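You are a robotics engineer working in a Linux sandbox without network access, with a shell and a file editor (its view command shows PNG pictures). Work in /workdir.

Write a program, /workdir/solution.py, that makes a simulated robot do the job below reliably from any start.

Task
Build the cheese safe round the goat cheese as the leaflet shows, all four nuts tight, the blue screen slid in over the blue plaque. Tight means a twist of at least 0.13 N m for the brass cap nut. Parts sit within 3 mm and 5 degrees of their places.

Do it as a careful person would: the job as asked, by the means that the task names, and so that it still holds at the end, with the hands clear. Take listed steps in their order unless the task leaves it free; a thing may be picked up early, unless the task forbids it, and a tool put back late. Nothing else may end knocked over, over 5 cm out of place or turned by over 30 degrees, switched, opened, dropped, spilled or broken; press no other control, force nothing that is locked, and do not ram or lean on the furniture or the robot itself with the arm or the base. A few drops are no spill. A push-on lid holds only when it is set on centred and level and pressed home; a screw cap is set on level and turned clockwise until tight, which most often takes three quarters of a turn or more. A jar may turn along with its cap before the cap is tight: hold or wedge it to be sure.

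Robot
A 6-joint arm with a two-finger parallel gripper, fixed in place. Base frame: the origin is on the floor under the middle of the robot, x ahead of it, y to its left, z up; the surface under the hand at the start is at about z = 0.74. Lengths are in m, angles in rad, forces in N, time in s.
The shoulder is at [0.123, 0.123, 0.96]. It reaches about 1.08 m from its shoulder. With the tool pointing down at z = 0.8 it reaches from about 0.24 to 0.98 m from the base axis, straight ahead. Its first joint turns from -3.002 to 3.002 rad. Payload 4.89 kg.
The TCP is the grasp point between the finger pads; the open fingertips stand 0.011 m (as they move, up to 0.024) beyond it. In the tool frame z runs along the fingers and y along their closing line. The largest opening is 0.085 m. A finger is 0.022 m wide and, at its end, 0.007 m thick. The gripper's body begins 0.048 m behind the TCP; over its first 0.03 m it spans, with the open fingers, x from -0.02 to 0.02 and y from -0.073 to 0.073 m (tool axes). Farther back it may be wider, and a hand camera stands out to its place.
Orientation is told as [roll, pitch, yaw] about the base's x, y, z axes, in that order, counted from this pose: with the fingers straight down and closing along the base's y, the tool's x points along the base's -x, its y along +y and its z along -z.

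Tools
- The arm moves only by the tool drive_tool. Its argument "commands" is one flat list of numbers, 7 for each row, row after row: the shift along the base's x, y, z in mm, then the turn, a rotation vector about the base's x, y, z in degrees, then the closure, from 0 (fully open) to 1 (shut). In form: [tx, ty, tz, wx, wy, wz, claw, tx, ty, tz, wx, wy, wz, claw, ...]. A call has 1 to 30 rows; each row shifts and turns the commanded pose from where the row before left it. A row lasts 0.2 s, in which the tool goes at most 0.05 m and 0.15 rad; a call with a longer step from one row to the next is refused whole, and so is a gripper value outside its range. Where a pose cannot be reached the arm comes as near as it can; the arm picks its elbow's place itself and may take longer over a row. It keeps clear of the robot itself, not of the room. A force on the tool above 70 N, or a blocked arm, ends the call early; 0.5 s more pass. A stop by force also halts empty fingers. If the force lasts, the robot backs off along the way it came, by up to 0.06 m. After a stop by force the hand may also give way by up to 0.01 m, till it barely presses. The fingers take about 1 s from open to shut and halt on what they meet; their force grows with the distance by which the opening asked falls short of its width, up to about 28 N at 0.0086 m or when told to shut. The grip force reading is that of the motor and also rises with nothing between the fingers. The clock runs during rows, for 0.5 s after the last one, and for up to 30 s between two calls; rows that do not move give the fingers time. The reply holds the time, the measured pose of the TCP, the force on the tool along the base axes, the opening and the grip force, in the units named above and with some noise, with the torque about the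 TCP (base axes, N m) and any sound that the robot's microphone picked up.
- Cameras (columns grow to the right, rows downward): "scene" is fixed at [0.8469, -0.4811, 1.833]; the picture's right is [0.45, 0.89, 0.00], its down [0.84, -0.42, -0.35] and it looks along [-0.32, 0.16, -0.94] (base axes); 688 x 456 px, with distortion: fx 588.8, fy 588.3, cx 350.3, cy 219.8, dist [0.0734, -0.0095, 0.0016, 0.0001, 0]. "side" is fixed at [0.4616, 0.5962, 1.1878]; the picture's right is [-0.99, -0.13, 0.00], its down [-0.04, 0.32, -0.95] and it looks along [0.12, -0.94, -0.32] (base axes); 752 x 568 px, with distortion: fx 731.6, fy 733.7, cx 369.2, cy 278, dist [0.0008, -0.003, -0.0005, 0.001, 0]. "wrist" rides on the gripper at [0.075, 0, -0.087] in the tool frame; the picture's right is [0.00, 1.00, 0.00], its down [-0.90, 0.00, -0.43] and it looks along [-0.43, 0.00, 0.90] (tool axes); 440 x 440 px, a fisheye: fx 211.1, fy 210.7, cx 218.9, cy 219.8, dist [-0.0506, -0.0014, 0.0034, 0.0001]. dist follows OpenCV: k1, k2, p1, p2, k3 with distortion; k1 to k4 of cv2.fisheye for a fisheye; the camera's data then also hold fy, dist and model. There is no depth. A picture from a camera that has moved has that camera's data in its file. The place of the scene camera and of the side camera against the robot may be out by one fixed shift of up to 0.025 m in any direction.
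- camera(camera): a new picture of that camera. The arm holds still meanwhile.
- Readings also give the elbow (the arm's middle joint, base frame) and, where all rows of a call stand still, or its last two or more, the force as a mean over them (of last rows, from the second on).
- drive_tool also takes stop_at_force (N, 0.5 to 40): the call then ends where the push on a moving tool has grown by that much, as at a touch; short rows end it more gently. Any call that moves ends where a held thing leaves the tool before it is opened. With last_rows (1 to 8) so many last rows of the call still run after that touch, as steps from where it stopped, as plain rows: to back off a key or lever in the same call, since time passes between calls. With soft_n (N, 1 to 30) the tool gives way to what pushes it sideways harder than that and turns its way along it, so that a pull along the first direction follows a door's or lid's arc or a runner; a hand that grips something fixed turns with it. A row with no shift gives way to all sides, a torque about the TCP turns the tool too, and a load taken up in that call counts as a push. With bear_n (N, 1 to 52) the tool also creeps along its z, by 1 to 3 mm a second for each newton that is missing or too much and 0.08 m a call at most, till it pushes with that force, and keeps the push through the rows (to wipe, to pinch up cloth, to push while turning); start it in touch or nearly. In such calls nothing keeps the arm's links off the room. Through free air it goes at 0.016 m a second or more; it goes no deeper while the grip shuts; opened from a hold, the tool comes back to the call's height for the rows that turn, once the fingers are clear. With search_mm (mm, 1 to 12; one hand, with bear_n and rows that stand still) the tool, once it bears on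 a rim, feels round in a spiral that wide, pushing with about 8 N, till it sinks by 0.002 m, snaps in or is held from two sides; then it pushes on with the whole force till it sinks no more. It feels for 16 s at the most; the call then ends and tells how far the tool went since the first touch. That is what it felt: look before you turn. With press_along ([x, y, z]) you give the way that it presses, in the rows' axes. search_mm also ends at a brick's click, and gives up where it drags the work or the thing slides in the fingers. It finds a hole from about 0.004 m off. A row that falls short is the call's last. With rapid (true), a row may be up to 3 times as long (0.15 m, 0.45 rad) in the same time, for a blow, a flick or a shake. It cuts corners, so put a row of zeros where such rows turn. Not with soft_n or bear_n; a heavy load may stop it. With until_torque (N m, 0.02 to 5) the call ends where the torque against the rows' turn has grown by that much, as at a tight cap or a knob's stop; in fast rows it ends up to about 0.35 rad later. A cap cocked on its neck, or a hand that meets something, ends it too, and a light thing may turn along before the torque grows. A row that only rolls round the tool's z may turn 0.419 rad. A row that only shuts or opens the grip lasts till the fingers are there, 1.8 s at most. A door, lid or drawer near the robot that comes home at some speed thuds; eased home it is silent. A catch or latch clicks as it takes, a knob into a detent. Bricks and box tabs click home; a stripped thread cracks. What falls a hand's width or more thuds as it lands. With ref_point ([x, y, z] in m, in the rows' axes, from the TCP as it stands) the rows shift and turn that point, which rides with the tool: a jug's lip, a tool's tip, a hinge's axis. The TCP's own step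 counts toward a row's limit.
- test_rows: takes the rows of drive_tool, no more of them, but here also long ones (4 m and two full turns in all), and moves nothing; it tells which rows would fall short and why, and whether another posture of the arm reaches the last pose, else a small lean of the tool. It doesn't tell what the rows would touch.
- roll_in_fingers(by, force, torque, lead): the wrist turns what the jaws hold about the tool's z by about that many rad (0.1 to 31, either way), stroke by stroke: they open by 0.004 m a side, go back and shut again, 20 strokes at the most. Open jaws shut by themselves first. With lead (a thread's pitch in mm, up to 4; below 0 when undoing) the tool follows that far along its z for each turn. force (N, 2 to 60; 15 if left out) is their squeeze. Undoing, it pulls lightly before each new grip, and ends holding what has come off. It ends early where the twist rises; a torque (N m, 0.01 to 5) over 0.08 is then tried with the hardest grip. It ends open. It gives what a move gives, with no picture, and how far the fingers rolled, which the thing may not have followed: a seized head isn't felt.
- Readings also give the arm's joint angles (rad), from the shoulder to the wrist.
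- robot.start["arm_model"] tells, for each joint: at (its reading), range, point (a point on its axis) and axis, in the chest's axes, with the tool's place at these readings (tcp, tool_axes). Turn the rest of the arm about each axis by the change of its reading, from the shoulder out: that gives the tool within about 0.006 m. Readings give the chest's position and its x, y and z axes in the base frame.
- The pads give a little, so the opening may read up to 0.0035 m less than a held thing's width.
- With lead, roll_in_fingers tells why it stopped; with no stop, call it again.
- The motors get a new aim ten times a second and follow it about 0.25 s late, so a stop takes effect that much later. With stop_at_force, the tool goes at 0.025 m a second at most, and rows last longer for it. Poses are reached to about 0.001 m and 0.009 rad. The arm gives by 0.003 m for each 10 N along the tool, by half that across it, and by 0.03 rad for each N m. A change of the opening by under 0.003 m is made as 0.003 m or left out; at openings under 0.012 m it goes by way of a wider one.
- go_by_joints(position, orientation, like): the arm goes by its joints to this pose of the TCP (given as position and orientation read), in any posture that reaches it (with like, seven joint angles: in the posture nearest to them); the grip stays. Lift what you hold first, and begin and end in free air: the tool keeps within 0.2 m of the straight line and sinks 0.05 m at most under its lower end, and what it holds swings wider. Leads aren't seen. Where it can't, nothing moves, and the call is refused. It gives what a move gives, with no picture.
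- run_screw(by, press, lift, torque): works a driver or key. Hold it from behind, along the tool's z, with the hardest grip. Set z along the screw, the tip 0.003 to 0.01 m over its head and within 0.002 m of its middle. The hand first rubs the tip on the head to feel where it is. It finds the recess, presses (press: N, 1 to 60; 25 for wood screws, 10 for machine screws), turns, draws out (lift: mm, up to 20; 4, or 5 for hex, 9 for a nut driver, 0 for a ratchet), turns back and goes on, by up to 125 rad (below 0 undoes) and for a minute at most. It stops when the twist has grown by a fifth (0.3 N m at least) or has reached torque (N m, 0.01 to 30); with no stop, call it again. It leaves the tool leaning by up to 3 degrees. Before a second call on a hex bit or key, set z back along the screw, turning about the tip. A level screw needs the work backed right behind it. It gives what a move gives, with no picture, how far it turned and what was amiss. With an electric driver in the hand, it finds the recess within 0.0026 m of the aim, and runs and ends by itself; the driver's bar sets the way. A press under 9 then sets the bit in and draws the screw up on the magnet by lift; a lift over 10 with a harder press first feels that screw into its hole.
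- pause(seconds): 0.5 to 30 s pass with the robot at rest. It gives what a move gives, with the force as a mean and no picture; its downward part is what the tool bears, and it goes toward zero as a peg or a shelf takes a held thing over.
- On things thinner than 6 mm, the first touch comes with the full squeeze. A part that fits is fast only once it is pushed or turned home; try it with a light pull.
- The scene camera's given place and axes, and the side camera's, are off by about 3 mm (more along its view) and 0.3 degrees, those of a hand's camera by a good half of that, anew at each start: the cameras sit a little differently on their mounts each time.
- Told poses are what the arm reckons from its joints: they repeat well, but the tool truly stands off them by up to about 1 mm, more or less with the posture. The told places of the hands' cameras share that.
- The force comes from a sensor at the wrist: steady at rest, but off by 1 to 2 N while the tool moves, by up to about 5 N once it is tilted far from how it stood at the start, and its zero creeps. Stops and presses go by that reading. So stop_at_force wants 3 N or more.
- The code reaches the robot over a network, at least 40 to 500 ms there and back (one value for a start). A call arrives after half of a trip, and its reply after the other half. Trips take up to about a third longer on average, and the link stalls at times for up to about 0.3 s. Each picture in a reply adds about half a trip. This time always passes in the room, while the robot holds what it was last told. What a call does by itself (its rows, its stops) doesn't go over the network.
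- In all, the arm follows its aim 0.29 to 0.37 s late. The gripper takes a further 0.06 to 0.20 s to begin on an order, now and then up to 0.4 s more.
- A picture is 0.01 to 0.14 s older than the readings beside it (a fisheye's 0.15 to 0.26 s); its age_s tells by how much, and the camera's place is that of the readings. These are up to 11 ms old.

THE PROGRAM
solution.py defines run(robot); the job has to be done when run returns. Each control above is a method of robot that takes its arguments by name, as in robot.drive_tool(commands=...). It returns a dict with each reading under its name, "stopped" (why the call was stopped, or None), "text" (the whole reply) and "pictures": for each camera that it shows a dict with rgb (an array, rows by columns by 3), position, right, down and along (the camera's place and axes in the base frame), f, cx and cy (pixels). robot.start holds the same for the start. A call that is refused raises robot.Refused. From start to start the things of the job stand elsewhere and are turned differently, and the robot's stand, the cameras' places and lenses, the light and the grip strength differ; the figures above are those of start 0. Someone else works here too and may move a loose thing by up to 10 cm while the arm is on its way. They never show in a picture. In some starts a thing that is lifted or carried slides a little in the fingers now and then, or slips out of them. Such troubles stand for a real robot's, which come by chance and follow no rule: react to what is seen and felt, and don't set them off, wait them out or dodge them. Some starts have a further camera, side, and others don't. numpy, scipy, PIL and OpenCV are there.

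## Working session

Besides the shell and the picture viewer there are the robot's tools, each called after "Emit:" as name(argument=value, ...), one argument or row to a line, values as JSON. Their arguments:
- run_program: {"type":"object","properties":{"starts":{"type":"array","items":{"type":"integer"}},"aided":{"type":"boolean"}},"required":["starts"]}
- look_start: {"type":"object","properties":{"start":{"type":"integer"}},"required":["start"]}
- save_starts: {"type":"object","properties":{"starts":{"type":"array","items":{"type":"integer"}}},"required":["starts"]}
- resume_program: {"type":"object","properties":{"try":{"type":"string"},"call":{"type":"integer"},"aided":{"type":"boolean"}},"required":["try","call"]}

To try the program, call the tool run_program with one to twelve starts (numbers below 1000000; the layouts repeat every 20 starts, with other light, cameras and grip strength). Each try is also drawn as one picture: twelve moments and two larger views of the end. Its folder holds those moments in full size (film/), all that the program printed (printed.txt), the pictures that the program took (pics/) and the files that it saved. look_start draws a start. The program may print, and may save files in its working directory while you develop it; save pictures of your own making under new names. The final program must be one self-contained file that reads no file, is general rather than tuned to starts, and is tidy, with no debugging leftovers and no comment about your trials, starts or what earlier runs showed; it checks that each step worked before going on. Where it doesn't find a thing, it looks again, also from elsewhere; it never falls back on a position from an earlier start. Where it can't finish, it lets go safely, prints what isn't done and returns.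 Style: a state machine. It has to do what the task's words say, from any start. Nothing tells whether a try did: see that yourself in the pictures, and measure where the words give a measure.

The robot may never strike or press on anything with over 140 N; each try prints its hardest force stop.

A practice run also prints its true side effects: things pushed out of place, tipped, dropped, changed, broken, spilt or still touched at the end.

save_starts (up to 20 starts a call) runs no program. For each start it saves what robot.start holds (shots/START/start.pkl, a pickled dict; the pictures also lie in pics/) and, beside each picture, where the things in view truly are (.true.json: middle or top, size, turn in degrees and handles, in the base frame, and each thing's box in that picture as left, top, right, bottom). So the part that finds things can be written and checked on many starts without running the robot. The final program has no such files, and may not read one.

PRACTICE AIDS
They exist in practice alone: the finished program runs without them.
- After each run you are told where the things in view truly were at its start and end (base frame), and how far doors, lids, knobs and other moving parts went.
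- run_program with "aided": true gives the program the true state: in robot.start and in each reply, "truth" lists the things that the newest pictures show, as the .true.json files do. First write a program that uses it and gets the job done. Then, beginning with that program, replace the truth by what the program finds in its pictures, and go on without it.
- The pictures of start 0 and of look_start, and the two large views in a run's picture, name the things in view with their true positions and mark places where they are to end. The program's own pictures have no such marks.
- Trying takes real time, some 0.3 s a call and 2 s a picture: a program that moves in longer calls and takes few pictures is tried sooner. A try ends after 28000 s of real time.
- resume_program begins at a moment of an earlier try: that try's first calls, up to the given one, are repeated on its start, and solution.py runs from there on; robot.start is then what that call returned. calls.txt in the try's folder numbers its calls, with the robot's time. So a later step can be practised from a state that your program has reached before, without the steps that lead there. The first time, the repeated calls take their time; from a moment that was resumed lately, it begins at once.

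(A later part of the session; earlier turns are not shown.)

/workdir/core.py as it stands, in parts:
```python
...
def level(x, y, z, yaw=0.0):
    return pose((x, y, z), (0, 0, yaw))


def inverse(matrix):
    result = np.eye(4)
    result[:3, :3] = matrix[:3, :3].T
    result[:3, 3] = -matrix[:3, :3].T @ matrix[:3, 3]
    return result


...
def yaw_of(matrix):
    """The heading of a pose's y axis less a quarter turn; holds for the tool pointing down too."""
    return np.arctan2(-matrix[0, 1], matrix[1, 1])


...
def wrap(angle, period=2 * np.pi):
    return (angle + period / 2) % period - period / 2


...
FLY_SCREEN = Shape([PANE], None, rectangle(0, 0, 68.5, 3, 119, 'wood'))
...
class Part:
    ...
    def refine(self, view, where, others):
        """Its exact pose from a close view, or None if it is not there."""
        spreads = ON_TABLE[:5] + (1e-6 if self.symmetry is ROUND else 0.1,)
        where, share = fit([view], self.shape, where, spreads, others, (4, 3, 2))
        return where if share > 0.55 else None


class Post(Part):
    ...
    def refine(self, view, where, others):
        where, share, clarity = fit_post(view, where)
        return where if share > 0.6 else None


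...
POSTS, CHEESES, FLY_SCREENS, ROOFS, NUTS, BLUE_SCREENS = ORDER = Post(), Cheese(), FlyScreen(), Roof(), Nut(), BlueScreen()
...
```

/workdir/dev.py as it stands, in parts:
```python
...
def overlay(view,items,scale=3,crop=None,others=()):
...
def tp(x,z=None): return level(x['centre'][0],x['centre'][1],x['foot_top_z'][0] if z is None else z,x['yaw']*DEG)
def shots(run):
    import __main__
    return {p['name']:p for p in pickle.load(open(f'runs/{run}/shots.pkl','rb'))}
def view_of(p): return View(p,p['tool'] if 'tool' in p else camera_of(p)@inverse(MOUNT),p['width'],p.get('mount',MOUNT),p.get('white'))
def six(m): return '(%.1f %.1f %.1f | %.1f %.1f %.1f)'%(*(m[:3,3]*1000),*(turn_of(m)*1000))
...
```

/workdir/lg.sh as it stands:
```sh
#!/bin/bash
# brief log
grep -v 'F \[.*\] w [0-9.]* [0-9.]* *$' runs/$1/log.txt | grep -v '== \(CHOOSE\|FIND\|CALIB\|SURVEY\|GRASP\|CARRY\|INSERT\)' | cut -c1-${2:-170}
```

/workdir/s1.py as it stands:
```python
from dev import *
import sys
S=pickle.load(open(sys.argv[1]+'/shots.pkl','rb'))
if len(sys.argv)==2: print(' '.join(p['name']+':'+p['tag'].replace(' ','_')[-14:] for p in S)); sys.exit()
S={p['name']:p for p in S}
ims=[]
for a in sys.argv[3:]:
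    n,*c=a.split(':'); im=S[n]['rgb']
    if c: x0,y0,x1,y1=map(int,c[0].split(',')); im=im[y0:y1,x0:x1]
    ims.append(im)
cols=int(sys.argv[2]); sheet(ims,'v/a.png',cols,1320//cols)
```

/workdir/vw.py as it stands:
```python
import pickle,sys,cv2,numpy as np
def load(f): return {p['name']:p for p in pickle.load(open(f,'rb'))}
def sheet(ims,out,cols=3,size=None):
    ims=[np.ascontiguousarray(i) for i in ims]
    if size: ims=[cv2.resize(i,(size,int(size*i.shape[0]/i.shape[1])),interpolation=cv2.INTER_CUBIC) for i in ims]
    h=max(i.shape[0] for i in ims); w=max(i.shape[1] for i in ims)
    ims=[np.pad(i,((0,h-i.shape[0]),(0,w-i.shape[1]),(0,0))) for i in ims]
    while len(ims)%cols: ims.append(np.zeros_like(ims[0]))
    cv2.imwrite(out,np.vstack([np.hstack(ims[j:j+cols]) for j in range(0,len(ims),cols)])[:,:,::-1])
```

Emit:
run_program(
  starts=[0,1,3,4],
  aided=true,
)

```text
start 0: the program ran to its end; ended at 801 s after 343 calls; force stops 0; side effects: none; picture: runs/019_start0/film.png
truly, at the start (base frame, m): cheese safe base middle [0.534, -0.334, 0.817], turned -126.0 degrees; grooved post middle [0.751, -0.394, 0.802], turned 8.0 degrees; grooved post middle [0.63, -0.18, 0.802], turned -70.0 degrees; grooved post middle [0.849, -0.318, 0.802], turned -121.0 degrees; grooved post middle [0.698, -0.185, 0.802], turned 131.0 degrees; fly screen middle [0.765, -0.085, 0.805], turned -33.0 degrees; fly screen middle [0.785, -0.053, 0.805], turned -33.0 degrees; fly screen middle [0.806, -0.021, 0.805], turned -33.0 degrees; blue sliding screen middle [0.827, 0.011, 0.824], turned -33.0 degrees; slotted roof board middle [0.38, -0.537, 0.758], turned -136.0 degrees; dry goat cheese middle [0.417, -0.797, 0.756], turned 143.0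 degrees; brass cap nut middle [0.264, -0.693, 0.751], turned -140.0 degrees; brass cap nut middle [0.719, -0.459, 0.751], turned 135.0 degrees; brass cap nut middle [0.179, -0.54, 0.751], turned 160.0 degrees; brass cap nut middle [0.604, -0.558, 0.751], turned -9.0 degrees; screen holder middle [0.796, -0.037, 0.756], turned -123.0 degrees
truly, at the end (base frame, m): cheese safe base middle [0.565, -0.333, 0.817], turned -137.0 degrees; grooved post middle [0.561, -0.447, 0.816], turned 43.0 degrees; grooved post middle [0.569, -0.22, 0.816], turned -139.0 degrees; grooved post middle [0.452, -0.329, 0.816], turned -47.0 degrees; grooved post middle [0.678, -0.337, 0.816], turned 135.0 degrees; fly screen middle [0.667, -0.169, 0.8], turned -30.0 degrees; fly screen middle [0.623, -0.279, 0.818], turned -47.0 degrees; fly screen middle [0.507, -0.388, 0.818], turned -47.0 degrees; blue sliding screen middle [0.827, 0.011, 0.824], turned -33.0 degrees; slotted roof board middle [0.38, -0.537, 0.758], turned -136.0 degrees; dry goat cheese middle [0.566, -0.335, 0.774], turned 157.0 degrees; brass cap nut middle [0.264, -0.693, 0.751], turned -140.0 degrees; brass cap nut middle [0.719, -0.459, 0.751], turned 135.0 degrees; brass cap nut middle [0.179, -0.54, 0.751], turned 160.0 degrees; brass cap nut middle [0.604, -0.558, 0.751], turned -9.0 degrees
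cheese: it has slid in the fingers
cheese: it has slid in the fingers
fly screen: it does not go in
fly screen: it is not where it was
fly screen: the safe has moved
fly screen: none is seen
fly screen: none is seen
Not done: 1 x fly screen, 1 x roof, 4 x nut, 1 x blue screen

start 1: the program ran to its end; ended at 941 s after 419 calls; force stops 0; side effects: none; picture: runs/019_start1/film.png
truly, at the start (base frame, m): cheese safe base middle [0.349, -0.443, 0.817], turned 46.0 degrees; grooved post middle [0.51, -0.504, 0.802], turned 166.0 degrees; grooved post middle [0.552, -0.371, 0.802], turned -170.0 degrees; grooved post middle [0.464, -0.355, 0.802], turned -139.0 degrees; grooved post middle [0.528, -0.427, 0.802], turned -55.0 degrees; fly screen middle [0.664, -0.262, 0.805], turned -38.0 degrees; fly screen middle [0.687, -0.232, 0.805], turned -38.0 degrees; fly screen middle [0.711, -0.202, 0.805], turned -38.0 degrees; blue sliding screen middle [0.734, -0.172, 0.824], turned -38.0 degrees; slotted roof board middle [0.212, -0.676, 0.758], turned -140.0 degrees; dry goat cheese middle [0.101, -0.803, 0.756], turned 118.0 degrees; brass cap nut middle [0.452, -0.566, 0.751], turned -47.0 degrees; brass cap nut middle [0.481, -0.593, 0.751], turned -178.0 degrees; brass cap nut middle [0.378, -0.858, 0.751], turned -69.0 degrees; brass cap nut middle [0.048, -0.635, 0.751], turned 114.0 degrees; screen holder middle [0.699, -0.217, 0.756], turned -128.0 degrees
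truly, at the end (base frame, m): cheese safe base middle [0.346, -0.416, 0.817], turned 57.0 degrees; grooved post middle [0.235, -0.44, 0.816], turned -31.0 degrees; grooved post middle [0.322, -0.305, 0.816], turned -124.0 degrees; grooved post middle [0.456, -0.393, 0.816], turned 146.0 degrees; grooved post middle [0.369, -0.526, 0.816], turned 57.0 degrees; fly screen middle [0.389, -0.349, 0.818], turned -33.0 degrees; fly screen middle [0.302, -0.483, 0.818], turned -33.0 degrees; fly screen middle [0.667, -0.392, 0.743], turned -60.0 degrees; blue sliding screen middle [0.734, -0.172, 0.824], turned -38.0 degrees; slotted roof board middle [0.212, -0.676, 0.758], turned -140.0 degrees; dry goat cheese middle [0.346, -0.416, 0.774], turned 171.0 degrees; brass cap nut middle [0.452, -0.566, 0.751], turned -47.0 degrees; brass cap nut middle [0.481, -0.593, 0.751], turned -178.0 degrees; brass cap nut middle [0.378, -0.858, 0.751], turned -69.0 degrees; brass cap nut middle [0.048, -0.635, 0.751], turned 114.0 degrees
cheese: it has slid in the fingers
cheese: stopped in row 12: the held thing left the tool; the commanded pose is now the measured one
fly screen: it does not go in
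fly screen: it does not go in
fly screen: it is not where it was
fly screen: none is seen
fly screen: none is seen
Not done: 1 x fly screen, 1 x roof, 4 x nut, 1 x blue screen

start 3: the program ran to its end; ended at 915 s after 413 calls; force stops 0; side effects: none; picture: runs/019_start3/film.png
truly, at the start (base frame, m): cheese safe base middle [0.481, -0.004, 0.817], turned -93.0 degrees; grooved post middle [0.673, -0.045, 0.802], turned 141.0 degrees; grooved post middle [0.555, 0.239, 0.802], turned -99.0 degrees; grooved post middle [0.522, 0.172, 0.802], turned -6.0 degrees; grooved post middle [0.696, 0.371, 0.802], turned -70.0 degrees; fly screen middle [0.457, 0.301, 0.805], turned 2.0 degrees; fly screen middle [0.456, 0.339, 0.805], turned 2.0 degrees; fly screen middle [0.455, 0.377, 0.805], turned 2.0 degrees; blue sliding screen middle [0.454, 0.415, 0.824], turned 2.0 degrees; slotted roof board middle [0.406, -0.256, 0.758], turned -179.0 degrees; dry goat cheese middle [0.482, -0.462, 0.756], turned -138.0 degrees; brass cap nut middle [0.613, -0.364, 0.751], turned 114.0 degrees; brass cap nut middle [0.631, -0.095, 0.751], turned -140.0 degrees; brass cap nut middle [0.597, -0.235, 0.751], turned -81.0 degrees; brass cap nut middle [0.671, -0.518, 0.751], turned 127.0 degrees; screen holder middle [0.456, 0.358, 0.756], turned -88.0 degrees
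truly, at the end (base frame, m): cheese safe base middle [0.512, -0.027, 0.817], turned -81.0 degrees; grooved post middle [0.604, -0.093, 0.816], turned 98.0 degrees; grooved post middle [0.578, 0.065, 0.816], turned -170.0 degrees; grooved post middle [0.446, -0.119, 0.816], turned 12.0 degrees; grooved post middle [0.42, 0.039, 0.816], turned -81.0 degrees; fly screen middle [0.5, 0.051, 0.818], turned 9.0 degrees; fly screen middle [0.467, -0.092, 0.827], turned 97.0 degrees; fly screen middle [0.694, 0.392, 0.8], turned -165.0 degrees; blue sliding screen middle [0.454, 0.415, 0.824], turned 2.0 degrees; slotted roof board middle [0.406, -0.256, 0.758], turned -179.0 degrees; dry goat cheese middle [0.514, -0.027, 0.774], turned -130.0 degrees; brass cap nut middle [0.613, -0.364, 0.751], turned 114.0 degrees; brass cap nut middle [0.638, -0.094, 0.751], turned -144.0 degrees; brass cap nut middle [0.597, -0.235, 0.751], turned -81.0 degrees; brass cap nut middle [0.671, -0.518, 0.751], turned 127.0 degrees
post: stopped in row 7: the held thing left the tool; the commanded pose is now the measured one
cheese: it has slid in the fingers
cheese: it has slid in the fingers
cheese: it has moved
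cheese: it has slid in the fingers
cheese: stopped in row 14: the held thing left the tool; the commanded pose is now the measured one
fly screen: the safe has moved
fly screen: it has slid in the fingers
fly screen: it is not where it was
fly screen: none is seen
fly screen: none is seen
Not done: 1 x fly screen, 1 x roof, 4 x nut, 1 x blue screen

start 4: the program ran to its end; ended at 750 s after 324 calls; force stops 0; side effects: none; picture: runs/019_start4/film.png
truly, at the start (base frame, m): cheese safe base middle [0.428, -0.361, 0.817], turned 47.0 degrees; grooved post middle [0.532, -0.243, 0.802], turned -144.0 degrees; grooved post middle [0.867, -0.093, 0.802], turned 104.0 degrees; grooved post middle [0.709, -0.386, 0.802], turned -96.0 degrees; grooved post middle [0.549, -0.501, 0.802], turned -4.0 degrees; fly screen middle [0.598, -0.168, 0.805], turned -36.0 degrees; fly screen middle [0.62, -0.137, 0.805], turned -36.0 degrees; fly screen middle [0.642, -0.106, 0.805], turned -36.0 degrees; blue sliding screen middle [0.665, -0.075, 0.824], turned -36.0 degrees; slotted roof board middle [0.201, -0.518, 0.758], turned -137.0 degrees; dry goat cheese middle [0.272, -0.695, 0.756], turned -97.0 degrees; brass cap nut middle [0.389, -0.535, 0.751], turned 19.0 degrees; brass cap nut middle [0.478, -0.525, 0.751], turned -46.0 degrees; brass cap nut middle [0.489, -0.601, 0.751], turned 146.0 degrees; brass cap nut middle [0.098, -0.755, 0.751], turned 131.0 degrees; screen holder middle [0.631, -0.122, 0.756], turned -126.0 degrees
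truly, at the end (base frame, m): cheese safe base middle [0.427, -0.361, 0.817], turned 47.0 degrees; grooved post middle [0.423, -0.247, 0.816], turned -133.0 degrees; grooved post middle [0.431, -0.474, 0.816], turned 47.0 degrees; grooved post middle [0.54, -0.356, 0.816], turned 137.0 degrees; grooved post middle [0.313, -0.364, 0.816], turned -43.0 degrees; fly screen middle [0.598, -0.168, 0.805], turned -36.0 degrees; fly screen middle [0.481, -0.301, 0.818], turned -43.0 degrees; fly screen middle [0.372, -0.418, 0.818], turned -43.0 degrees; blue sliding screen middle [0.665, -0.075, 0.824], turned -36.0 degrees; slotted roof board middle [0.201, -0.518, 0.758], turned -137.0 degrees; dry goat cheese middle [0.426, -0.361, 0.774], turned -66.0 degrees; brass cap nut middle [0.389, -0.535, 0.751], turned 19.0 degrees; brass cap nut middle [0.478, -0.525, 0.751], turned -46.0 degrees; brass cap nut middle [0.489, -0.601, 0.751], turned 146.0 degrees; brass cap nut middle [0.098, -0.755, 0.751], turned 131.0 degrees
cheese: it has slid in the fingers
fly screen: stopped in row 7: the held thing left the tool; the commanded pose is now the measured one
fly screen: it has slid in the fingers
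fly screen: none is seen
fly screen: none is seen
Not done: 1 x fly screen, 1 x roof, 4 x nut, 1 x blue screen
```

```bash
cd /workdir && for s in 0 1; do echo "#### $s"; ./lg.sh 019_start$s 190 | grep -v '^   track' | grep -v '== \(LIFT\|RELEASE\|VERIFY\|ALIGN\)' | grep -v '^  #.*touch$'; done
```

```text
#### 0
   stock [4, 1, 3, 1, 4, 1] True
== LOCATE:post call 20 t 46
   lower post 0.2
   seen post #42 [0.89] (-0.1 -0.3 0.4 | 0 -0 -0) true [ 0.35  0.53 -0.36]
== LOCATE:post call 42 t 100
   lower post 127.3
   lower post 127.2
  #61 drive 1 7 2.0 [0, 0, -1] z 915.8 F [-0.18, -0.32, 2.13] w 30.0 27.8 the tool went since the first touch: [-0.0005, -0.0002, -0.0804]
   lower post 4.0
   lower post 3.8
  #70 drive 1 7 2.5 [0, 0, -1] z 867.2 F [-0.31, -0.67, 6.38] w 30.0 28.2 the tool went since the first touch: [0.0021, 0.0011, -0.0052]
   lower post -1.5
   seen post #75 [0.91] (0.2 -0.7 -0.0 | 0 0 2) true [ 0.53  0.47 -0.51]
== LOCATE:post call 75 t 187
   lower post -0.2
   seen post #98 [0.9] (0.1 -0.1 -1.1 | 0 -0 -1) true [ 0.39  0.32 -0.35]
== LOCATE:post call 98 t 245
   SLID post ALIGN #109 (-0.3 0.0 3.2 | 2 2 -0) True true-est (array([ 0.87, -1.06,  0.46]), 0)
   lower post 3.7
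   lower post -0.1
   seen post #124 [0.87] (0.0 -0.2 0.5 | 0 0 -1) true [-0.61  0.54 -0.49]
== LOCATE:cheese call 124 t 305
   MISS cheese LIFT #133 (0.0 0.0 0.0 | 0 0 0) True true-est (array([ 2.7 , -1.14,  0.38]), 0)
   SLID cheese ALIGN #135 (2.7 0.3 -2.6 | 7 119 4) False true-est (array([-0.92, -0.77,  1.81]), 0)
   RETRY cheese ALIGN -> PARK #135 it has slid in the fingers
== PARK:cheese call 135 t 328
== LOCATE:cheese call 143 t 346
   MISS cheese LIFT #152 (0.0 0.0 -0.0 | 0 0 0) True true-est (array([ 2.65, -0.27,  0.49]), 0)
   SLID cheese ALIGN #154 (1.9 0.0 -2.3 | -8 112 2) False true-est (array([-1.11, -0.17,  1.69]), 0)
   RETRY cheese ALIGN -> PARK #154 it has slid in the fingers
== PARK:cheese call 154 t 366
   MISS cheese PARK #156 (0.0 -0.0 0.1 | 0 0 -0) False true-est (array([-1.37, -0.18,  2.52]), 0)
== LOCATE:cheese call 162 t 384
   SLID cheese ALIGN #173 (2.8 0.3 -2.9 | -6 63 -1) True true-est (array([-1.33, -0.08,  3.11]), 0)
   MISS cheese ALIGN #177 (-0.0 -0.1 0.3 | 0 0 -0) True true-est (array([-1.68, -0.25,  2.6 ]), 1)
   lower cheese 2.3
   lower cheese 2.0
   seen cheese #193 [0.84] (1.7 -0.5 3.4 | 0 0 0) true [ 2.69 -0.14 -0.83]
== LOCATE:fly screen call 193 t 444
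   lower fly screen 119.3
   lower fly screen 119.2
  #212 drive 1 7 2.0 [0, 0, -1] z 985.4 F [-2.79, 1.33, 5.8] w 5.9 26.7 the tool went since the first touch: [-0.0061, 0.0053, -0.0102] | stopped in row 1: it sank and bears again, or is hel
   lower fly screen 108.6
   SCREEN OFF #215 [-3.59 -1.12 -0.73] 9
   lower fly screen 106.2
  #221 drive 1 7 2.5 [0, 0, -1] z 967.8 F [-3.71, 2.14, 5.66] w 5.9 26.2 the tool went since the first touch: [-0.0017, 0.0033, -0.0151] | stopped in row 1: it sank and bears again, or is he
   lower fly screen 91.5
   SCREEN OFF #224 [-9.62 -0.11 -4.24] 20
   lower fly screen 92.7
  #229 drive 1 7 3.0 [0, 0, -1] z 922.2 F [-3.19, 1.14, 5.17] w 5.9 26.6 the tool went since the first touch: [-0.0112, 0.0063, -0.0452]
   lower fly screen 42.6
   SCREEN OFF #232 [-23.77  -0.97 -16.37] 50
   RETRY fly screen INSERT -> PARK #235 it does not go in
== PARK:fly screen call 235 t 540
   SCREEN OFF #237 [-25.14  -1.14 -19.35] 47
   FELT (11.0 0.0 -3.0 | 0 -768 0)
   SCREEN OFF #264 [ 5.17 -0.17  0.2 ] 9
== LOCATE:fly screen call 268 t 630
   RETRY fly screen LOCATE -> CHOOSE #270 it is not where it was
== LOCATE:fly screen call 270 t 634
   RETRY fly screen ALIGN -> ALIGN #283 the safe has moved
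   lower fly screen 0.4
   seen fly screen #297 [0.93, 0.95, 0.47, 0.45] (-0.0 -0.5 2.0 | 0 0 -3) true [ 0.34 -0.87  0.33]
== LOCATE:fly screen call 297 t 693
   plan fly screen hold x -44 lean 0 0
   lower fly screen 0.2
   seen fly screen #320 [0.85, 0.86, 0.53, 0.65] (0.0 0.4 0.9 | -0 -0 -6) true [ 0.69 -0.28  0.3 ]
   RETRY fly screen CHOOSE -> SURVEY #320 none is seen
   stock [0, 0, 0, 1, 4, 1] True
   RETRY fly screen CHOOSE -> SURVEY #342 none is seen
== GIVE_UP:fly screen call 342 t 796
#### 1
  #19 drive 11 z 1119.7 F [0.6, -0.4, 0.1] w 85.3 0.1 out of reach, approached as far as the arm can: row 6 (row 6: the arm would meet the robot's body; short by 0.011 m and 0.017 rad)
   stock [4, 1, 3, 1, 4, 1] True
== LOCATE:post call 35 t 76
   lower post 0.3
   seen post #57 [0.83] (-0.2 0.2 -1.5 | -0 -0 2) true [0.51 0.54 0.31]
== LOCATE:post call 57 t 129
   lower post 127.6
   lower post 127.9
  #77 drive 1 7 2.0 [0, 0, -1] z 915.3 F [0.13, 0.31, 1.55] w 29.9 43.5 the tool went since the first touch: [0.0019, -0.0005, -0.0804]
   lower post 7.8
   lower post 4.2
  #87 drive 1 7 2.5 [0, 0, -1] z 868.2 F [0.01, 0.37, 6.09] w 29.9 44.2 the tool went since the first touch: [0.0033, -0.0016, -0.0041]
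   lower post 0.2
   seen post #92 [0.84] (-0.4 0.6 1.3 | -0 -0 1) true [-0.24  0.58  0.41]
== LOCATE:post call 92 t 211
   lower post 127.4
   lower post 127.2
  #113 drive 1 7 2.0 [0, 0, -1] z 916.7 F [0.21, 0.15, 0.74] w 29.9 43.9 the tool went since the first touch: [0.0009, -0.0017, -0.0798]
   lower post 0.4
   seen post #119 [0.88] (-0.2 -0.1 0.0 | -0 -0 -2) true [-0.07  1.    0.32]
== LOCATE:post call 119 t 273
   lower post 3.9
   lower post 3.8
  #144 drive 1 7 2.0 [0, 0, -1] z 868.8 F [-0.77, 0.39, 5.81] w 29.9 43.8 the tool went since the first touch: [-0.0021, 0.0, -0.004]
   lower post -0.1
   seen post #149 [0.9] (-0.2 -0.3 0.3 | 0 -0 -0) true [-0.59 -0.62  0.28]
== LOCATE:cheese call 149 t 351
   MISS cheese LIFT #158 (-0.0 0.0 0.0 | 0 0 0) True true-est (array([ 2.98,  0.25, -0.3 ]), 0)
   SLID cheese ALIGN #160 (1.6 0.3 -1.4 | 18 120 3) False true-est (array([-0.86,  0.08,  0.8 ]), 0)
   RETRY cheese ALIGN -> PARK #160 it has slid in the fingers
== PARK:cheese call 160 t 370
  #163 drive 16 z 891.7 F [0.6, -0.3, 0.7] w 49.7 0.2 heard: thud | stopped in row 12: the held thing left the tool; the commanded pose is now the measured one
   RETRY cheese PARK -> RECOVER #163 stopped in row 12: the held thing left the tool; the commanded pose is now the measured one
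== RECOVER:cheese call 163 t 375
   stock [0, 1, 3, 1, 4, 1] True
== LOCATE:cheese call 173 t 392
   lower cheese 0.2
   seen cheese #193 [0.98] (-0.2 0.1 5.5 | -0 0 -0) true [ 0.93 -0.07 -0.05]
== LOCATE:fly screen call 193 t 437
   SCREEN OFF #202 [ 5.39 -0.02  0.01] 0
   SCREEN OFF #204 [ 5.29 -0.27  0.13] 0
   SCREEN OFF #207 [ 5.85 -0.67  0.16] 0
   lower fly screen 120.2
   SCREEN OFF #210 [ 5.54 -0.36  0.34] 0
   lower fly screen 120.2
  #213 drive 1 7 2.0 [0, 0, -1] z 989.4 F [1.71, -1.2, 5.9] w 6.1 41.7 the tool went since the first touch: [0.0022, 0.0006, -0.0059]
   lower fly screen 114.0
   SCREEN OFF #216 [ 8.03 -0.32 -0.84] 5
   lower fly screen 116.7
  #220 drive 1 7 2.5 [0, 0, -1] z 984.4 F [2.66, -1.96, 5.76] w 6.1 42.0 the tool went since the first touch: [0.0047, -0.0011, -0.0076] | stopped in row 1: it sank and bears again, or is he
   lower fly screen 109.1
   SCREEN OFF #223 [ 8.74 -0.7  -1.42] 9
   lower fly screen 106.1
  #229 drive 1 7 3.0 [0, 0, -1] z 974.6 F [2.68, -2.06, 5.88] w 6.1 42.5 the tool went since the first touch: [0.0017, 0.0001, -0.0063] | stopped in row 1: it sank and bears again, or is hel
   lower fly screen 99.3
   SCREEN OFF #232 [12.84 -0.32 -4.07] 15
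   RETRY fly screen INSERT -> PARK #235 it does not go in
== PARK:fly screen call 235 t 535
   SCREEN OFF #237 [12.48  0.05 -3.59] 12
   FELT (2.0 0.0 -3.0 | 0 218 0)
== LOCATE:fly screen call 267 t 608
   lower fly screen 0.7
   seen fly screen #291 [0.93, 0.94, 0.43, 0.42] (0.0 -0.2 2.5 | 0 -0 1) true [-0.53 -0.32  1.04]
== LOCATE:fly screen call 291 t 657
   lower fly screen 0.5
   seen fly screen #314 [0.9, 0.92, 0.48, 0.47] (0.0 0.3 2.6 | -0 -0 -1) true [-1.61 -0.58  1.06]
== LOCATE:fly screen call 314 t 706
   plan fly screen hold x -44 lean 0 1
   lower fly screen 120.2
   lower fly screen 120.0
  #339 drive 1 7 2.0 [0, 0, -1] z 995.7 F [-0.2, -0.74, 6.23] w 6.1 42.9 the tool went since the first touch: [-0.0015, 0.0007, -0.0004]
   lower fly screen 119.3
   lower fly screen 119.2
  #347 drive 1 7 2.5 [0, 0, -1] z 995.1 F [0.0, -0.55, 6.37] w 6.1 42.1 the tool went since the first touch: [-0.0017, -0.0017, -0.0006]
   lower fly screen 118.6
   SCREEN OFF #350 [1.68 0.02 2.96] 3
   lower fly screen 119.4
  #356 drive 1 7 3.0 [0, 0, -1] z 995.1 F [-0.25, -0.97, 6.39] w 6.1 42.4 the tool went since the first touch: [0.0022, -0.0005, -0.0002]
   lower fly screen 118.8
   SCREEN OFF #359 [2.16 0.06 3.12] 4
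   RETRY fly screen INSERT -> PARK #361 it does not go in
== PARK:fly screen call 361 t 820
   SCREEN OFF #363 [ 2.85 -0.55  2.59] 4
   FELT (6.0 0.0 -2.0 | 0 113 0)
   SCREEN OFF #390 [-9.32  0.1   2.22] 8
== LOCATE:fly screen call 394 t 895
   RETRY fly screen LOCATE -> CHOOSE #396 it is not where it was
   RETRY fly screen CHOOSE -> SURVEY #396 none is seen
  #403 drive 11 z 1120.1 F [0.5, -0.7, -0.5] w 18.7 0.0 out of reach, approached as far as the arm can: row 6 (row 6: the arm would meet the robot's body; short by 0.004 m and 0.0 rad)
   stock [0, 0, 0, 1, 4, 1] True
   RETRY fly screen CHOOSE -> SURVEY #418 none is seen
== GIVE_UP:fly screen call 418 t 936
```

```bash
cd /workdir && for s in 3 4; do echo "#### $s"; ./lg.sh 019_start$s 150 | grep -v '^   track' | grep -v '== \(LIFT\|RELEASE\|VERIFY\|ALIGN\)' | grep -v '^  #.*touch$'; done
```

```text
#### 3
   stock [4, 1, 3, 1, 4, 1] True
== LOCATE:post call 36 t 82
   SLID post ALIGN #47 (-0.5 -0.0 5.1 | 0 -5 -1) True true-est (array([ 1.23, -1.16, -1.  ]), 0)
   lower post -0.8
   seen post #58 [0.84] (-0.1 -0.2 -0.1 | 0 -0 -0) true [0.81 0.59 0.6 ]
== LOCATE:post call 58 t 134
  #66 drive 7 z 890.7 F [-0.2, -0.4, 0.1] w 0.0 24.0 stopped in row 7: the held thing left the tool; the commanded pose is now the measured one
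   RETRY post LIFT -> RECOVER #66 stopped in row 7: the held thing left the tool; the commanded pose is now the measured one
== RECOVER:post call 66 t 149
   stock [3, 1, 3, 1, 4, 1] True
== LOCATE:post call 92 t 199
   lower post 0.3
   seen post #118 [0.74] (0.4 -0.1 -0.4 | 0 0 -1) true [-0.7  -0.16  0.68]
== LOCATE:post call 118 t 263
   lower post 127.8
   lower post 128.0
  #138 drive 1 7 2.0 [0, 0, -1] z 915.9 F [-0.01, -0.01, 1.32] w 30.0 33.9 the tool went since the first touch: [-0.0003, -0.001, -0.0796]
   lower post 0.6
   seen post #144 [0.8] (-0.3 0.1 0.7 | 0 -0 2) true [-0.5  -0.53  0.75]
== LOCATE:post call 144 t 322
   lower post -0.4
   seen post #167 [0.86] (0.0 -0.2 -0.2 | -0 -0 0) true [-0.67  0.38  0.87]
== LOCATE:cheese call 167 t 373
   MISS cheese LIFT #176 (-0.0 0.0 -0.0 | -0 -0 -0) True true-est (array([ 4.14, -0.79, -0.74]), 0)
   SLID cheese ALIGN #178 (3.4 -0.1 -1.3 | 7 101 0) False true-est (array([-0.25, -0.22,  0.58]), 0)
   RETRY cheese ALIGN -> PARK #178 it has slid in the fingers
== PARK:cheese call 178 t 395
== LOCATE:cheese call 186 t 411
   MISS cheese LIFT #195 (-0.0 0.0 0.0 | 0 0 0) True true-est (array([ 3.23, -0.59, -0.39]), 0)
   SLID cheese ALIGN #197 (2.8 0.1 -1.2 | 7 113 -3) False true-est (array([-0.64, -0.46,  0.36]), 0)
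   RETRY cheese ALIGN -> PARK #197 it has slid in the fingers
== PARK:cheese call 197 t 431
== LOCATE:cheese call 205 t 448
   RETRY cheese GRASP -> LOCATE #209 it has moved
== LOCATE:cheese call 209 t 456
   MISS cheese LIFT #218 (0.0 0.0 0.0 | 0 0 0) True true-est (array([ 4.01, -0.98, -0.75]), 0)
   SLID cheese ALIGN #220 (3.7 0.2 -2.5 | 3 93 1) False true-est (array([-0.71, -0.36,  1.87]), 0)
   RETRY cheese ALIGN -> PARK #220 it has slid in the fingers
== PARK:cheese call 220 t 475
  #223 drive 16 z 828.2 F [0.1, -0.4, 0.6] w 49.2 0.0 heard: thud | stopped in row 14: the held thing left the tool; the commanded pose is now the mea
   RETRY cheese PARK -> RECOVER #223 stopped in row 14: the held thing left the tool; the commanded pose is now the measured one
== RECOVER:cheese call 223 t 481
   stock [0, 1, 3, 1, 4, 1] True
== LOCATE:cheese call 249 t 528
   SLID cheese ALIGN #260 (1.9 0.3 -1.2 | 25 72 1) True true-est (array([-0.12, -0.8 ,  0.51]), 0)
   lower cheese 1.6
   seen cheese #269 [0.82] (1.3 -0.6 4.6 | -0 0 0) true [ 1.25 -0.56  0.36]
== LOCATE:fly screen call 269 t 578
   lower fly screen 0.5
   seen fly screen #291 [0.88, 0.86, 0.48, 0.12] (0.0 0.0 -0.3 | -0 -0 0) true [ 0.2  -1.25  1.43]
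== LOCATE:fly screen call 291 t 627
   SCREEN OFF #300 [-4.64 -0.89 -0.81] 0
   SCREEN OFF #302 [-3.99 -0.82 -1.26] 0
   SCREEN OFF #305 [-3.86 -0.85 -1.04] 0
   lower fly screen 120.5
   SCREEN OFF #309 [-3.82 -0.33 -1.03] 0
   lower fly screen 120.4
  #312 drive 1 7 2.0 [0, 0, -1] z 986.7 F [-3.4, -0.54, 6.4] w 6.0 32.2 the tool went since the first touch: [-0.0027, -0.0029, -0.0093]
   lower fly screen 110.1
   SCREEN OFF #315 [-7.36 -0.45 -2.14] 8
   lower fly screen 112.1
  #321 drive 1 7 2.5 [0, 0, -1] z 974.8 F [-3.92, -0.39, 6.18] w 6.0 32.6 the tool went since the first touch: [-0.0079, -0.0016, -0.0129] | stopped i
   lower fly screen 98.8
   SCREEN OFF #324 [-9.34 -0.06 -3.84] 16
   lower fly screen 90.7
  #329 drive 1 7 3.0 [0, 0, -1] z 920.6 F [-2.46, -0.56, 5.0] w 6.0 32.9 the tool went since the first touch: [-0.015, 0.0019, -0.0449]
   lower fly screen -2.0
   seen fly screen #335 [0.56, 0.36, 0.53, 0.34] (-0.0 -0.2 0.8 | -0 -0 -10) true [-27.47   1.76  10.39]
== LOCATE:fly screen call 335 t 738
   plan fly screen hold x -44 lean 0 1
   SCREEN OFF #347 [ 2.53 -0.7   2.8 ] 4
   SCREEN OFF #349 [ 6.09 -0.43  6.91] 7
   RETRY fly screen ALIGN -> ALIGN #349 the safe has moved
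   SCREEN OFF #351 [ 5.68 -0.55  6.56] 7
   RETRY fly screen ALIGN -> PARK #354 it has slid in the fingers
== PARK:fly screen call 354 t 787
   SCREEN OFF #356 [ 5.2  -0.86  6.85] 7
   FELT (-1.0 0.0 1.0 | 0 140 0)
== LOCATE:fly screen call 388 t 867
   RETRY fly screen LOCATE -> CHOOSE #390 it is not where it was
   RETRY fly screen CHOOSE -> SURVEY #390 none is seen
   stock [0, 0, 0, 1, 4, 1] True
   RETRY fly screen CHOOSE -> SURVEY #412 none is seen
== GIVE_UP:fly screen call 412 t 910
#### 4
   stock [4, 1, 3, 1, 4, 1] True
== LOCATE:post call 26 t 57
   lower post 127.7
   lower post 4.7
  #49 drive 1 7 2.0 [0, 0, -1] z 866.0 F [-0.59, 0.19, 6.13] w 30.0 43.1 the tool went since the first touch: [-0.0014, 0.0004, -0.0043]
   lower post -0.0
   seen post #54 [0.81] (-0.2 0.3 -0.6 | -0 -0 1) true [1.1  0.25 1.66]
== LOCATE:post call 54 t 132
   lower post -0.0
   seen post #76 [0.85] (-0.1 -0.1 0.2 | 0 0 -0) true [-0.11 -0.02  1.8 ]
== LOCATE:post call 76 t 186
   lower post 0.5
   seen post #98 [0.91] (0.1 -0.2 1.9 | 0 0 -1) true [-0.6  -1.    1.72]
== LOCATE:post call 98 t 237
   lower post 127.9
   lower post 127.6
  #117 drive 1 7 2.0 [0, 0, -1] z 914.3 F [-0.17, -0.03, 1.74] w 30.0 42.7 the tool went since the first touch: [0.0012, 0.0006, -0.08]
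   lower post 0.6
   seen post #123 [0.92] (-0.2 0.2 1.3 | -0 -0 0) true [-0.26  0.95  1.66]
== LOCATE:cheese call 123 t 298
   SLID cheese ALIGN #134 (1.8 -0.2 -0.7 | -11 96 -7) False true-est (array([-0.17, -0.5 , -0.54]), 0)
   RETRY cheese ALIGN -> PARK #134 it has slid in the fingers
== PARK:cheese call 134 t 319
   MISS cheese PARK #138 (-0.0 0.0 -0.0 | -0 -0 -0) False true-est (array([-0.59,  0.39,  4.14]), 6)
== LOCATE:cheese call 142 t 336
   MISS cheese LIFT #151 (-0.0 -0.0 -0.0 | 0 -0 -0) True true-est (array([ 2.92, -0.32,  1.22]), 0)
   SLID cheese ALIGN #153 (2.9 -0.3 0.9 | -21 77 1) True true-est (array([-0.82, -0.48,  0.48]), 0)
   lower cheese 2.7
   lower cheese 2.4
  #164 drive 1 7 2.0 [0, 0, -1] z 783.7 F [-0.03, 0.13, 6.41] w 52.9 11.8 the tool went since the first touch: [-0.0018, 0.0, -0.0027]
   lower cheese -0.4
   seen cheese #169 [0.7] (-0.3 -0.1 1.7 | 0 0 0) true [ 0.33 -1.77  1.2 ]
== LOCATE:fly screen call 169 t 405
  #177 drive 7 z 897.1 F [-0.3, 0.1, -0.1] w 0.0 34.7 stopped in row 7: the held thing left the tool; the commanded pose is now the measured one
   RETRY fly screen LIFT -> RECOVER #177 stopped in row 7: the held thing left the tool; the commanded pose is now the measured one
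== RECOVER:fly screen call 177 t 418
   stock [0, 0, 2, 1, 4, 1] True
== LOCATE:fly screen call 203 t 467
   lower fly screen 0.3
   seen fly screen #225 [0.89, 0.91, 0.56, 0.54] (0.0 -0.2 3.2 | 0 -0 1) true [-1.05 -0.03  2.22]
== LOCATE:fly screen call 225 t 522
   plan fly screen hold x -44 lean 0 2
   SCREEN OFF #234 [ 2.53  0.29 18.44] 13
   SCREEN OFF #236 [ 2.92 -0.08 18.76] 13
   RETRY fly screen ALIGN -> PARK #239 it has slid in the fingers
== PARK:fly screen call 239 t 552
   SCREEN OFF #241 [ 2.4  -0.76 18.41] 13
   FELT (-10.0 0.0 11.0 | 0 227 0)
   SCREEN OFF #268 [-2.55 -0.02 -0.77] 6
== LOCATE:fly screen call 272 t 633
   SCREEN OFF #283 [-0.52 -0.52  4.97] 0
   SCREEN OFF #286 [-0.5  -0.88  4.37] 0
   lower fly screen 6.8
   SCREEN OFF #292 [-0.11  0.06  4.4 ] 0
   lower fly screen 6.5
  #296 drive 1 7 2.0 [0, 0, -1] z 881.3 F [-0.68, -0.05, 6.7] w 5.9 40.9 the tool went since the first touch: [-0.0017, 0.0009, -0.0005]
   lower fly screen 6.0
   seen fly screen #301 [0.93, 0.91, 0.57, 0.58] (-0.0 -0.1 -0.1 | 0 -0 -0) true [-0.49  0.03  2.06]
   RETRY fly screen CHOOSE -> SURVEY #301 none is seen
   stock [0, 0, 0, 1, 4, 1] True
   RETRY fly screen CHOOSE -> SURVEY #323 none is seen
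== GIVE_UP:fly screen call 323 t 745
```

```bash
cd /workdir && python3 s1.py runs/019_start1 | tr ' ' '\n' | grep -i screen | tr '\n' ' '; echo; python3 s1.py runs/019_start4 | tr ' ' '\n' | grep -i screen | tr '\n' ' '; python3 s1.py runs/019_start1 4 195 197 200 202 204 207 237 265
```

```text
195:ATE:fly_screen 197:ASP:fly_screen 200:ASP:fly_screen 202:IFT:fly_screen 204:IGN:fly_screen 207:IGN:fly_screen 210:ERT:fly_screen 216:ERT:fly_screen 223:ERT:fly_screen 232:ERT:fly_screen 237:ARK:fly_screen 263:ARK:fly_screen 269:ATE:fly_screen 271:ASP:fly_screen 274:ASP:fly_screen 276:IFT:fly_screen 278:IGN:fly_screen 281:IGN:fly_screen 291:IFY:fly_screen 293:ATE:fly_screen 295:ASP:fly_screen 298:ASP:fly_screen 300:IFT:fly_screen 302:IGN:fly_screen 305:IGN:fly_screen 314:IFY:fly_screen 316:ATE:fly_screen 318:ASP:fly_screen 321:ASP:fly_screen 323:IFT:fly_screen 325:IGN:fly_screen 329:IGN:fly_screen 336:ERT:fly_screen 342:ERT:fly_screen 350:ERT:fly_screen 359:ERT:fly_screen 363:ARK:fly_screen 390:ARK:fly_screen 396:ATE:fly_screen 398:VEY:fly_screen 400:VEY:fly_screen 402:VEY:fly_screen 404:VEY:fly_screen 406:VEY:fly_screen 408:VEY:fly_screen 410:VEY:fly_screen 412:VEY:fly_screen 414:VEY:fly_screen 416:VEY:fly_screen 418:VEY:fly_screen 
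171:ATE:fly_screen 173:ASP:fly_screen 176:ASP:fly_screen 181:VER:fly_screen 183:VEY:fly_screen 185:VEY:fly_screen 187:VEY:fly_screen 189:VEY:fly_screen 191:VEY:fly_screen 193:VEY:fly_screen 195:VEY:fly_screen 197:VEY:fly_screen 199:VEY:fly_screen 201:VEY:fly_screen 203:VEY:fly_screen 205:ATE:fly_screen 207:ASP:fly_screen 210:ASP:fly_screen 212:IFT:fly_screen 214:IGN:fly_screen 217:IGN:fly_screen 225:IFY:fly_screen 227:ATE:fly_screen 229:ASP:fly_screen 232:ASP:fly_screen 234:IFT:fly_screen 236:IGN:fly_screen 241:ARK:fly_screen 268:ARK:fly_screen 274:ATE:fly_screen 276:ASP:fly_screen 279:ASP:fly_screen 281:IFT:fly_screen 283:IGN:fly_screen 286:IGN:fly_screen 292:ERT:fly_screen 301:IFY:fly_screen 303:VEY:fly_screen 305:VEY:fly_screen 307:VEY:fly_screen 309:VEY:fly_screen 311:VEY:fly_screen 313:VEY:fly_screen 315:VEY:fly_screen 317:VEY:fly_screen 319:VEY:fly_screen 321:VEY:fly_screen 323:VEY:fly_screen Traceback (most recent call last):
  File "/workdir/s1.py", line 8, in <module>
    n,*c=a.split(':'); im=S[n]['rgb']
                          ~^^^
KeyError: '265'
```

```bash
cd /workdir && python3 s1.py runs/019_start1 4 195 197 200 202 204 207 237 263
```

```text
(no output)
```

View /workdir/v/a.png

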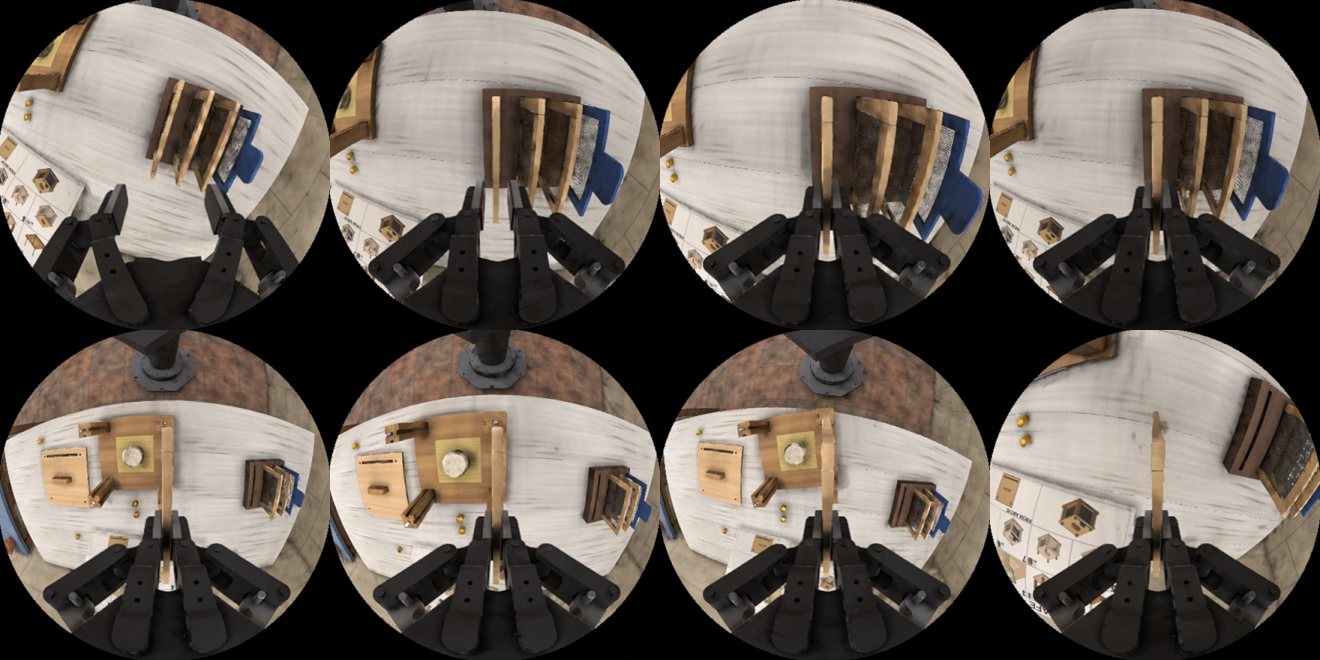

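```bash
cd /workdir && cat > t_r.py <<'EOF'
from dev import *
ims=[]
for run in ('019_start0','019_start1','019_start3','019_start4'):
    S=list(shots(run).values())
    for i,p in enumerate(S):
        if p['tag'].startswith('GRASP:fly') and S[i-1]['tag'].startswith('LOCATE'):
            w=p['where']; T=[x for x in p['read']['truth'] if x['name']=='fly screen']
            x=min(T,key=lambda x:np.linalg.norm(np.array(x['centre'][:2])-w[:2,3])); t=tp(x)
            if abs(wrap(yaw_of(t)-yaw_of(w)))>1.5: t=t@level(0,0,0,np.pi)
            v=view_of(p); e=FLY_SCREENS.refine(v,w,[])
            q=S[i-1]; l=q['loose'][2][0]; vq=view_of(q); e2=FLY_SCREENS.refine(vq,t,[])
            print(run,p['name'],'survey',six(inverse(t)@l),'locate',six(inverse(t)@w),'locate from truth',e2 is not None and six(inverse(t)@e2),'hover',e is not None and six(inverse(t)@e))
            if abs((inverse(t)@e)[0,3])>0.003: ims+= [overlay(vq,[(FLY_SCREEN,w)],3,25),overlay(v,[(FLY_SCREEN,e)],3,25)]
H=max(i.shape[0] for i in ims); cv2.imwrite('v/a.png',np.hstack([np.pad(i,((0,H-i.shape[0]),(0,4),(0,0))) for i in ims])[...,::-1])
EOF
python3 t_r.py
```

```text
019_start0 197 survey (-2.3 -0.1 0.4 | 0.0 0.0 -0.0) locate (-0.8 0.3 0.4 | 0.0 -0.0 -0.5) locate from truth (-0.8 0.2 0.0 | -0.0 -0.0 1.8) hover (-1.5 0.5 0.4 | 0.0 -0.0 -3.4)
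019_start0 274 survey (3.3 1.2 0.4 | 0.0 0.0 -17.5) locate (0.1 0.5 0.4 | -0.0 -0.0 0.3) locate from truth (-0.1 0.6 0.0 | -0.0 -0.0 0.1) hover (-0.4 0.6 0.4 | -0.0 -0.0 -2.0)
019_start0 301 survey (1.7 -0.1 0.4 | 0.0 0.0 -0.0) locate (-0.1 -0.1 0.4 | 0.0 0.0 3.3) locate from truth (-0.1 -0.0 0.0 | 0.0 -0.0 3.2) hover (-0.1 0.6 0.4 | 0.0 0.0 1.3)
019_start1 197 survey (-0.6 -0.9 -0.1 | 0.0 0.0 -0.0) locate (5.6 -0.0 -0.1 | 0.0 0.0 -1.4) locate from truth (0.4 -0.1 0.0 | 0.0 0.0 -0.6) hover (5.6 -0.2 -0.1 | 0.0 0.0 -0.3)
019_start1 271 survey (-2.3 0.4 -0.1 | 0.0 0.0 -0.0) locate (0.6 0.6 -0.1 | -0.0 0.0 -0.3) locate from truth (0.6 0.6 0.0 | -0.0 0.0 -0.1) hover (0.2 0.5 -0.1 | -0.0 0.0 1.0)
019_start1 295 survey (5.3 0.8 -0.1 | 0.0 0.0 17.5) locate (0.3 0.0 -0.1 | -0.0 0.0 -2.5) locate from truth (0.3 0.0 0.0 | 0.0 0.0 -2.5) hover (0.2 0.3 -0.1 | -0.0 0.0 0.6)
019_start1 318 survey (-0.7 -1.1 -0.1 | 0.0 0.0 -0.0) locate (-0.1 -0.4 -0.1 | -0.0 0.0 -0.9) locate from truth (-0.1 -0.4 0.0 | 0.0 -0.0 -0.2) hover (-0.6 -0.2 -0.1 | -0.0 -0.0 2.2)
019_start3 273 survey (0.7 0.1 -0.5 | 0.0 0.0 -17.5) locate (0.5 0.4 -0.5 | 0.0 0.0 -11.2) locate from truth (0.5 0.3 -0.0 | -0.0 0.0 -11.6) hover (0.3 0.4 -0.5 | -0.0 0.0 -8.3)
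019_start3 295 survey (-2.3 0.2 -0.5 | 0.0 0.0 17.5) locate (-3.9 0.7 -0.5 | -0.0 -0.0 -10.5) locate from truth (0.0 0.6 -0.0 | -0.0 0.0 -11.3) hover (-4.2 0.2 -0.5 | 0.0 0.0 -8.4)
019_start3 339 survey (-3.6 0.2 -0.5 | 0.0 0.0 -17.5) locate (-0.1 0.5 -0.5 | -0.0 0.0 -9.6) locate from truth (-0.1 0.4 0.0 | -0.0 0.0 -9.3) hover (-0.7 0.5 -0.5 | -0.0 -0.0 -10.6)
019_start4 173 survey (-5.3 -0.2 -1.3 | 0.0 0.0 -0.0) locate (-1.9 0.1 -1.3 | 0.0 0.0 3.4) locate from truth (-1.4 0.0 0.0 | 0.0 -0.0 3.2) hover (-0.4 0.2 -1.3 | 0.0 0.0 0.0)
019_start4 207 survey (-3.8 -0.3 -1.3 | 0.0 0.0 -0.0) locate (4.1 0.3 -1.3 | -0.0 0.0 0.0) locate from truth (-0.8 0.0 0.0 | 0.0 -0.0 0.3) hover (1.2 0.4 -1.3 | -0.0 -0.0 0.3)
019_start4 229 survey (3.2 -0.0 -1.3 | 0.0 0.0 34.9) locate (-0.1 0.3 -1.3 | -0.0 0.0 -0.9) locate from truth (0.2 0.1 -0.0 | 0.0 0.0 -1.3) hover (-0.1 0.5 -1.3 | -0.0 0.0 0.9)
019_start4 276 survey (-1.8 0.2 -1.3 | 0.0 0.0 0.0) locate (-0.1 0.7 -1.3 | -0.0 0.0 -5.5) locate from truth (-0.2 0.7 -0.0 | -0.0 0.0 -4.6) hover (-0.7 0.5 -1.3 | -0.0 0.0 -4.1)
```

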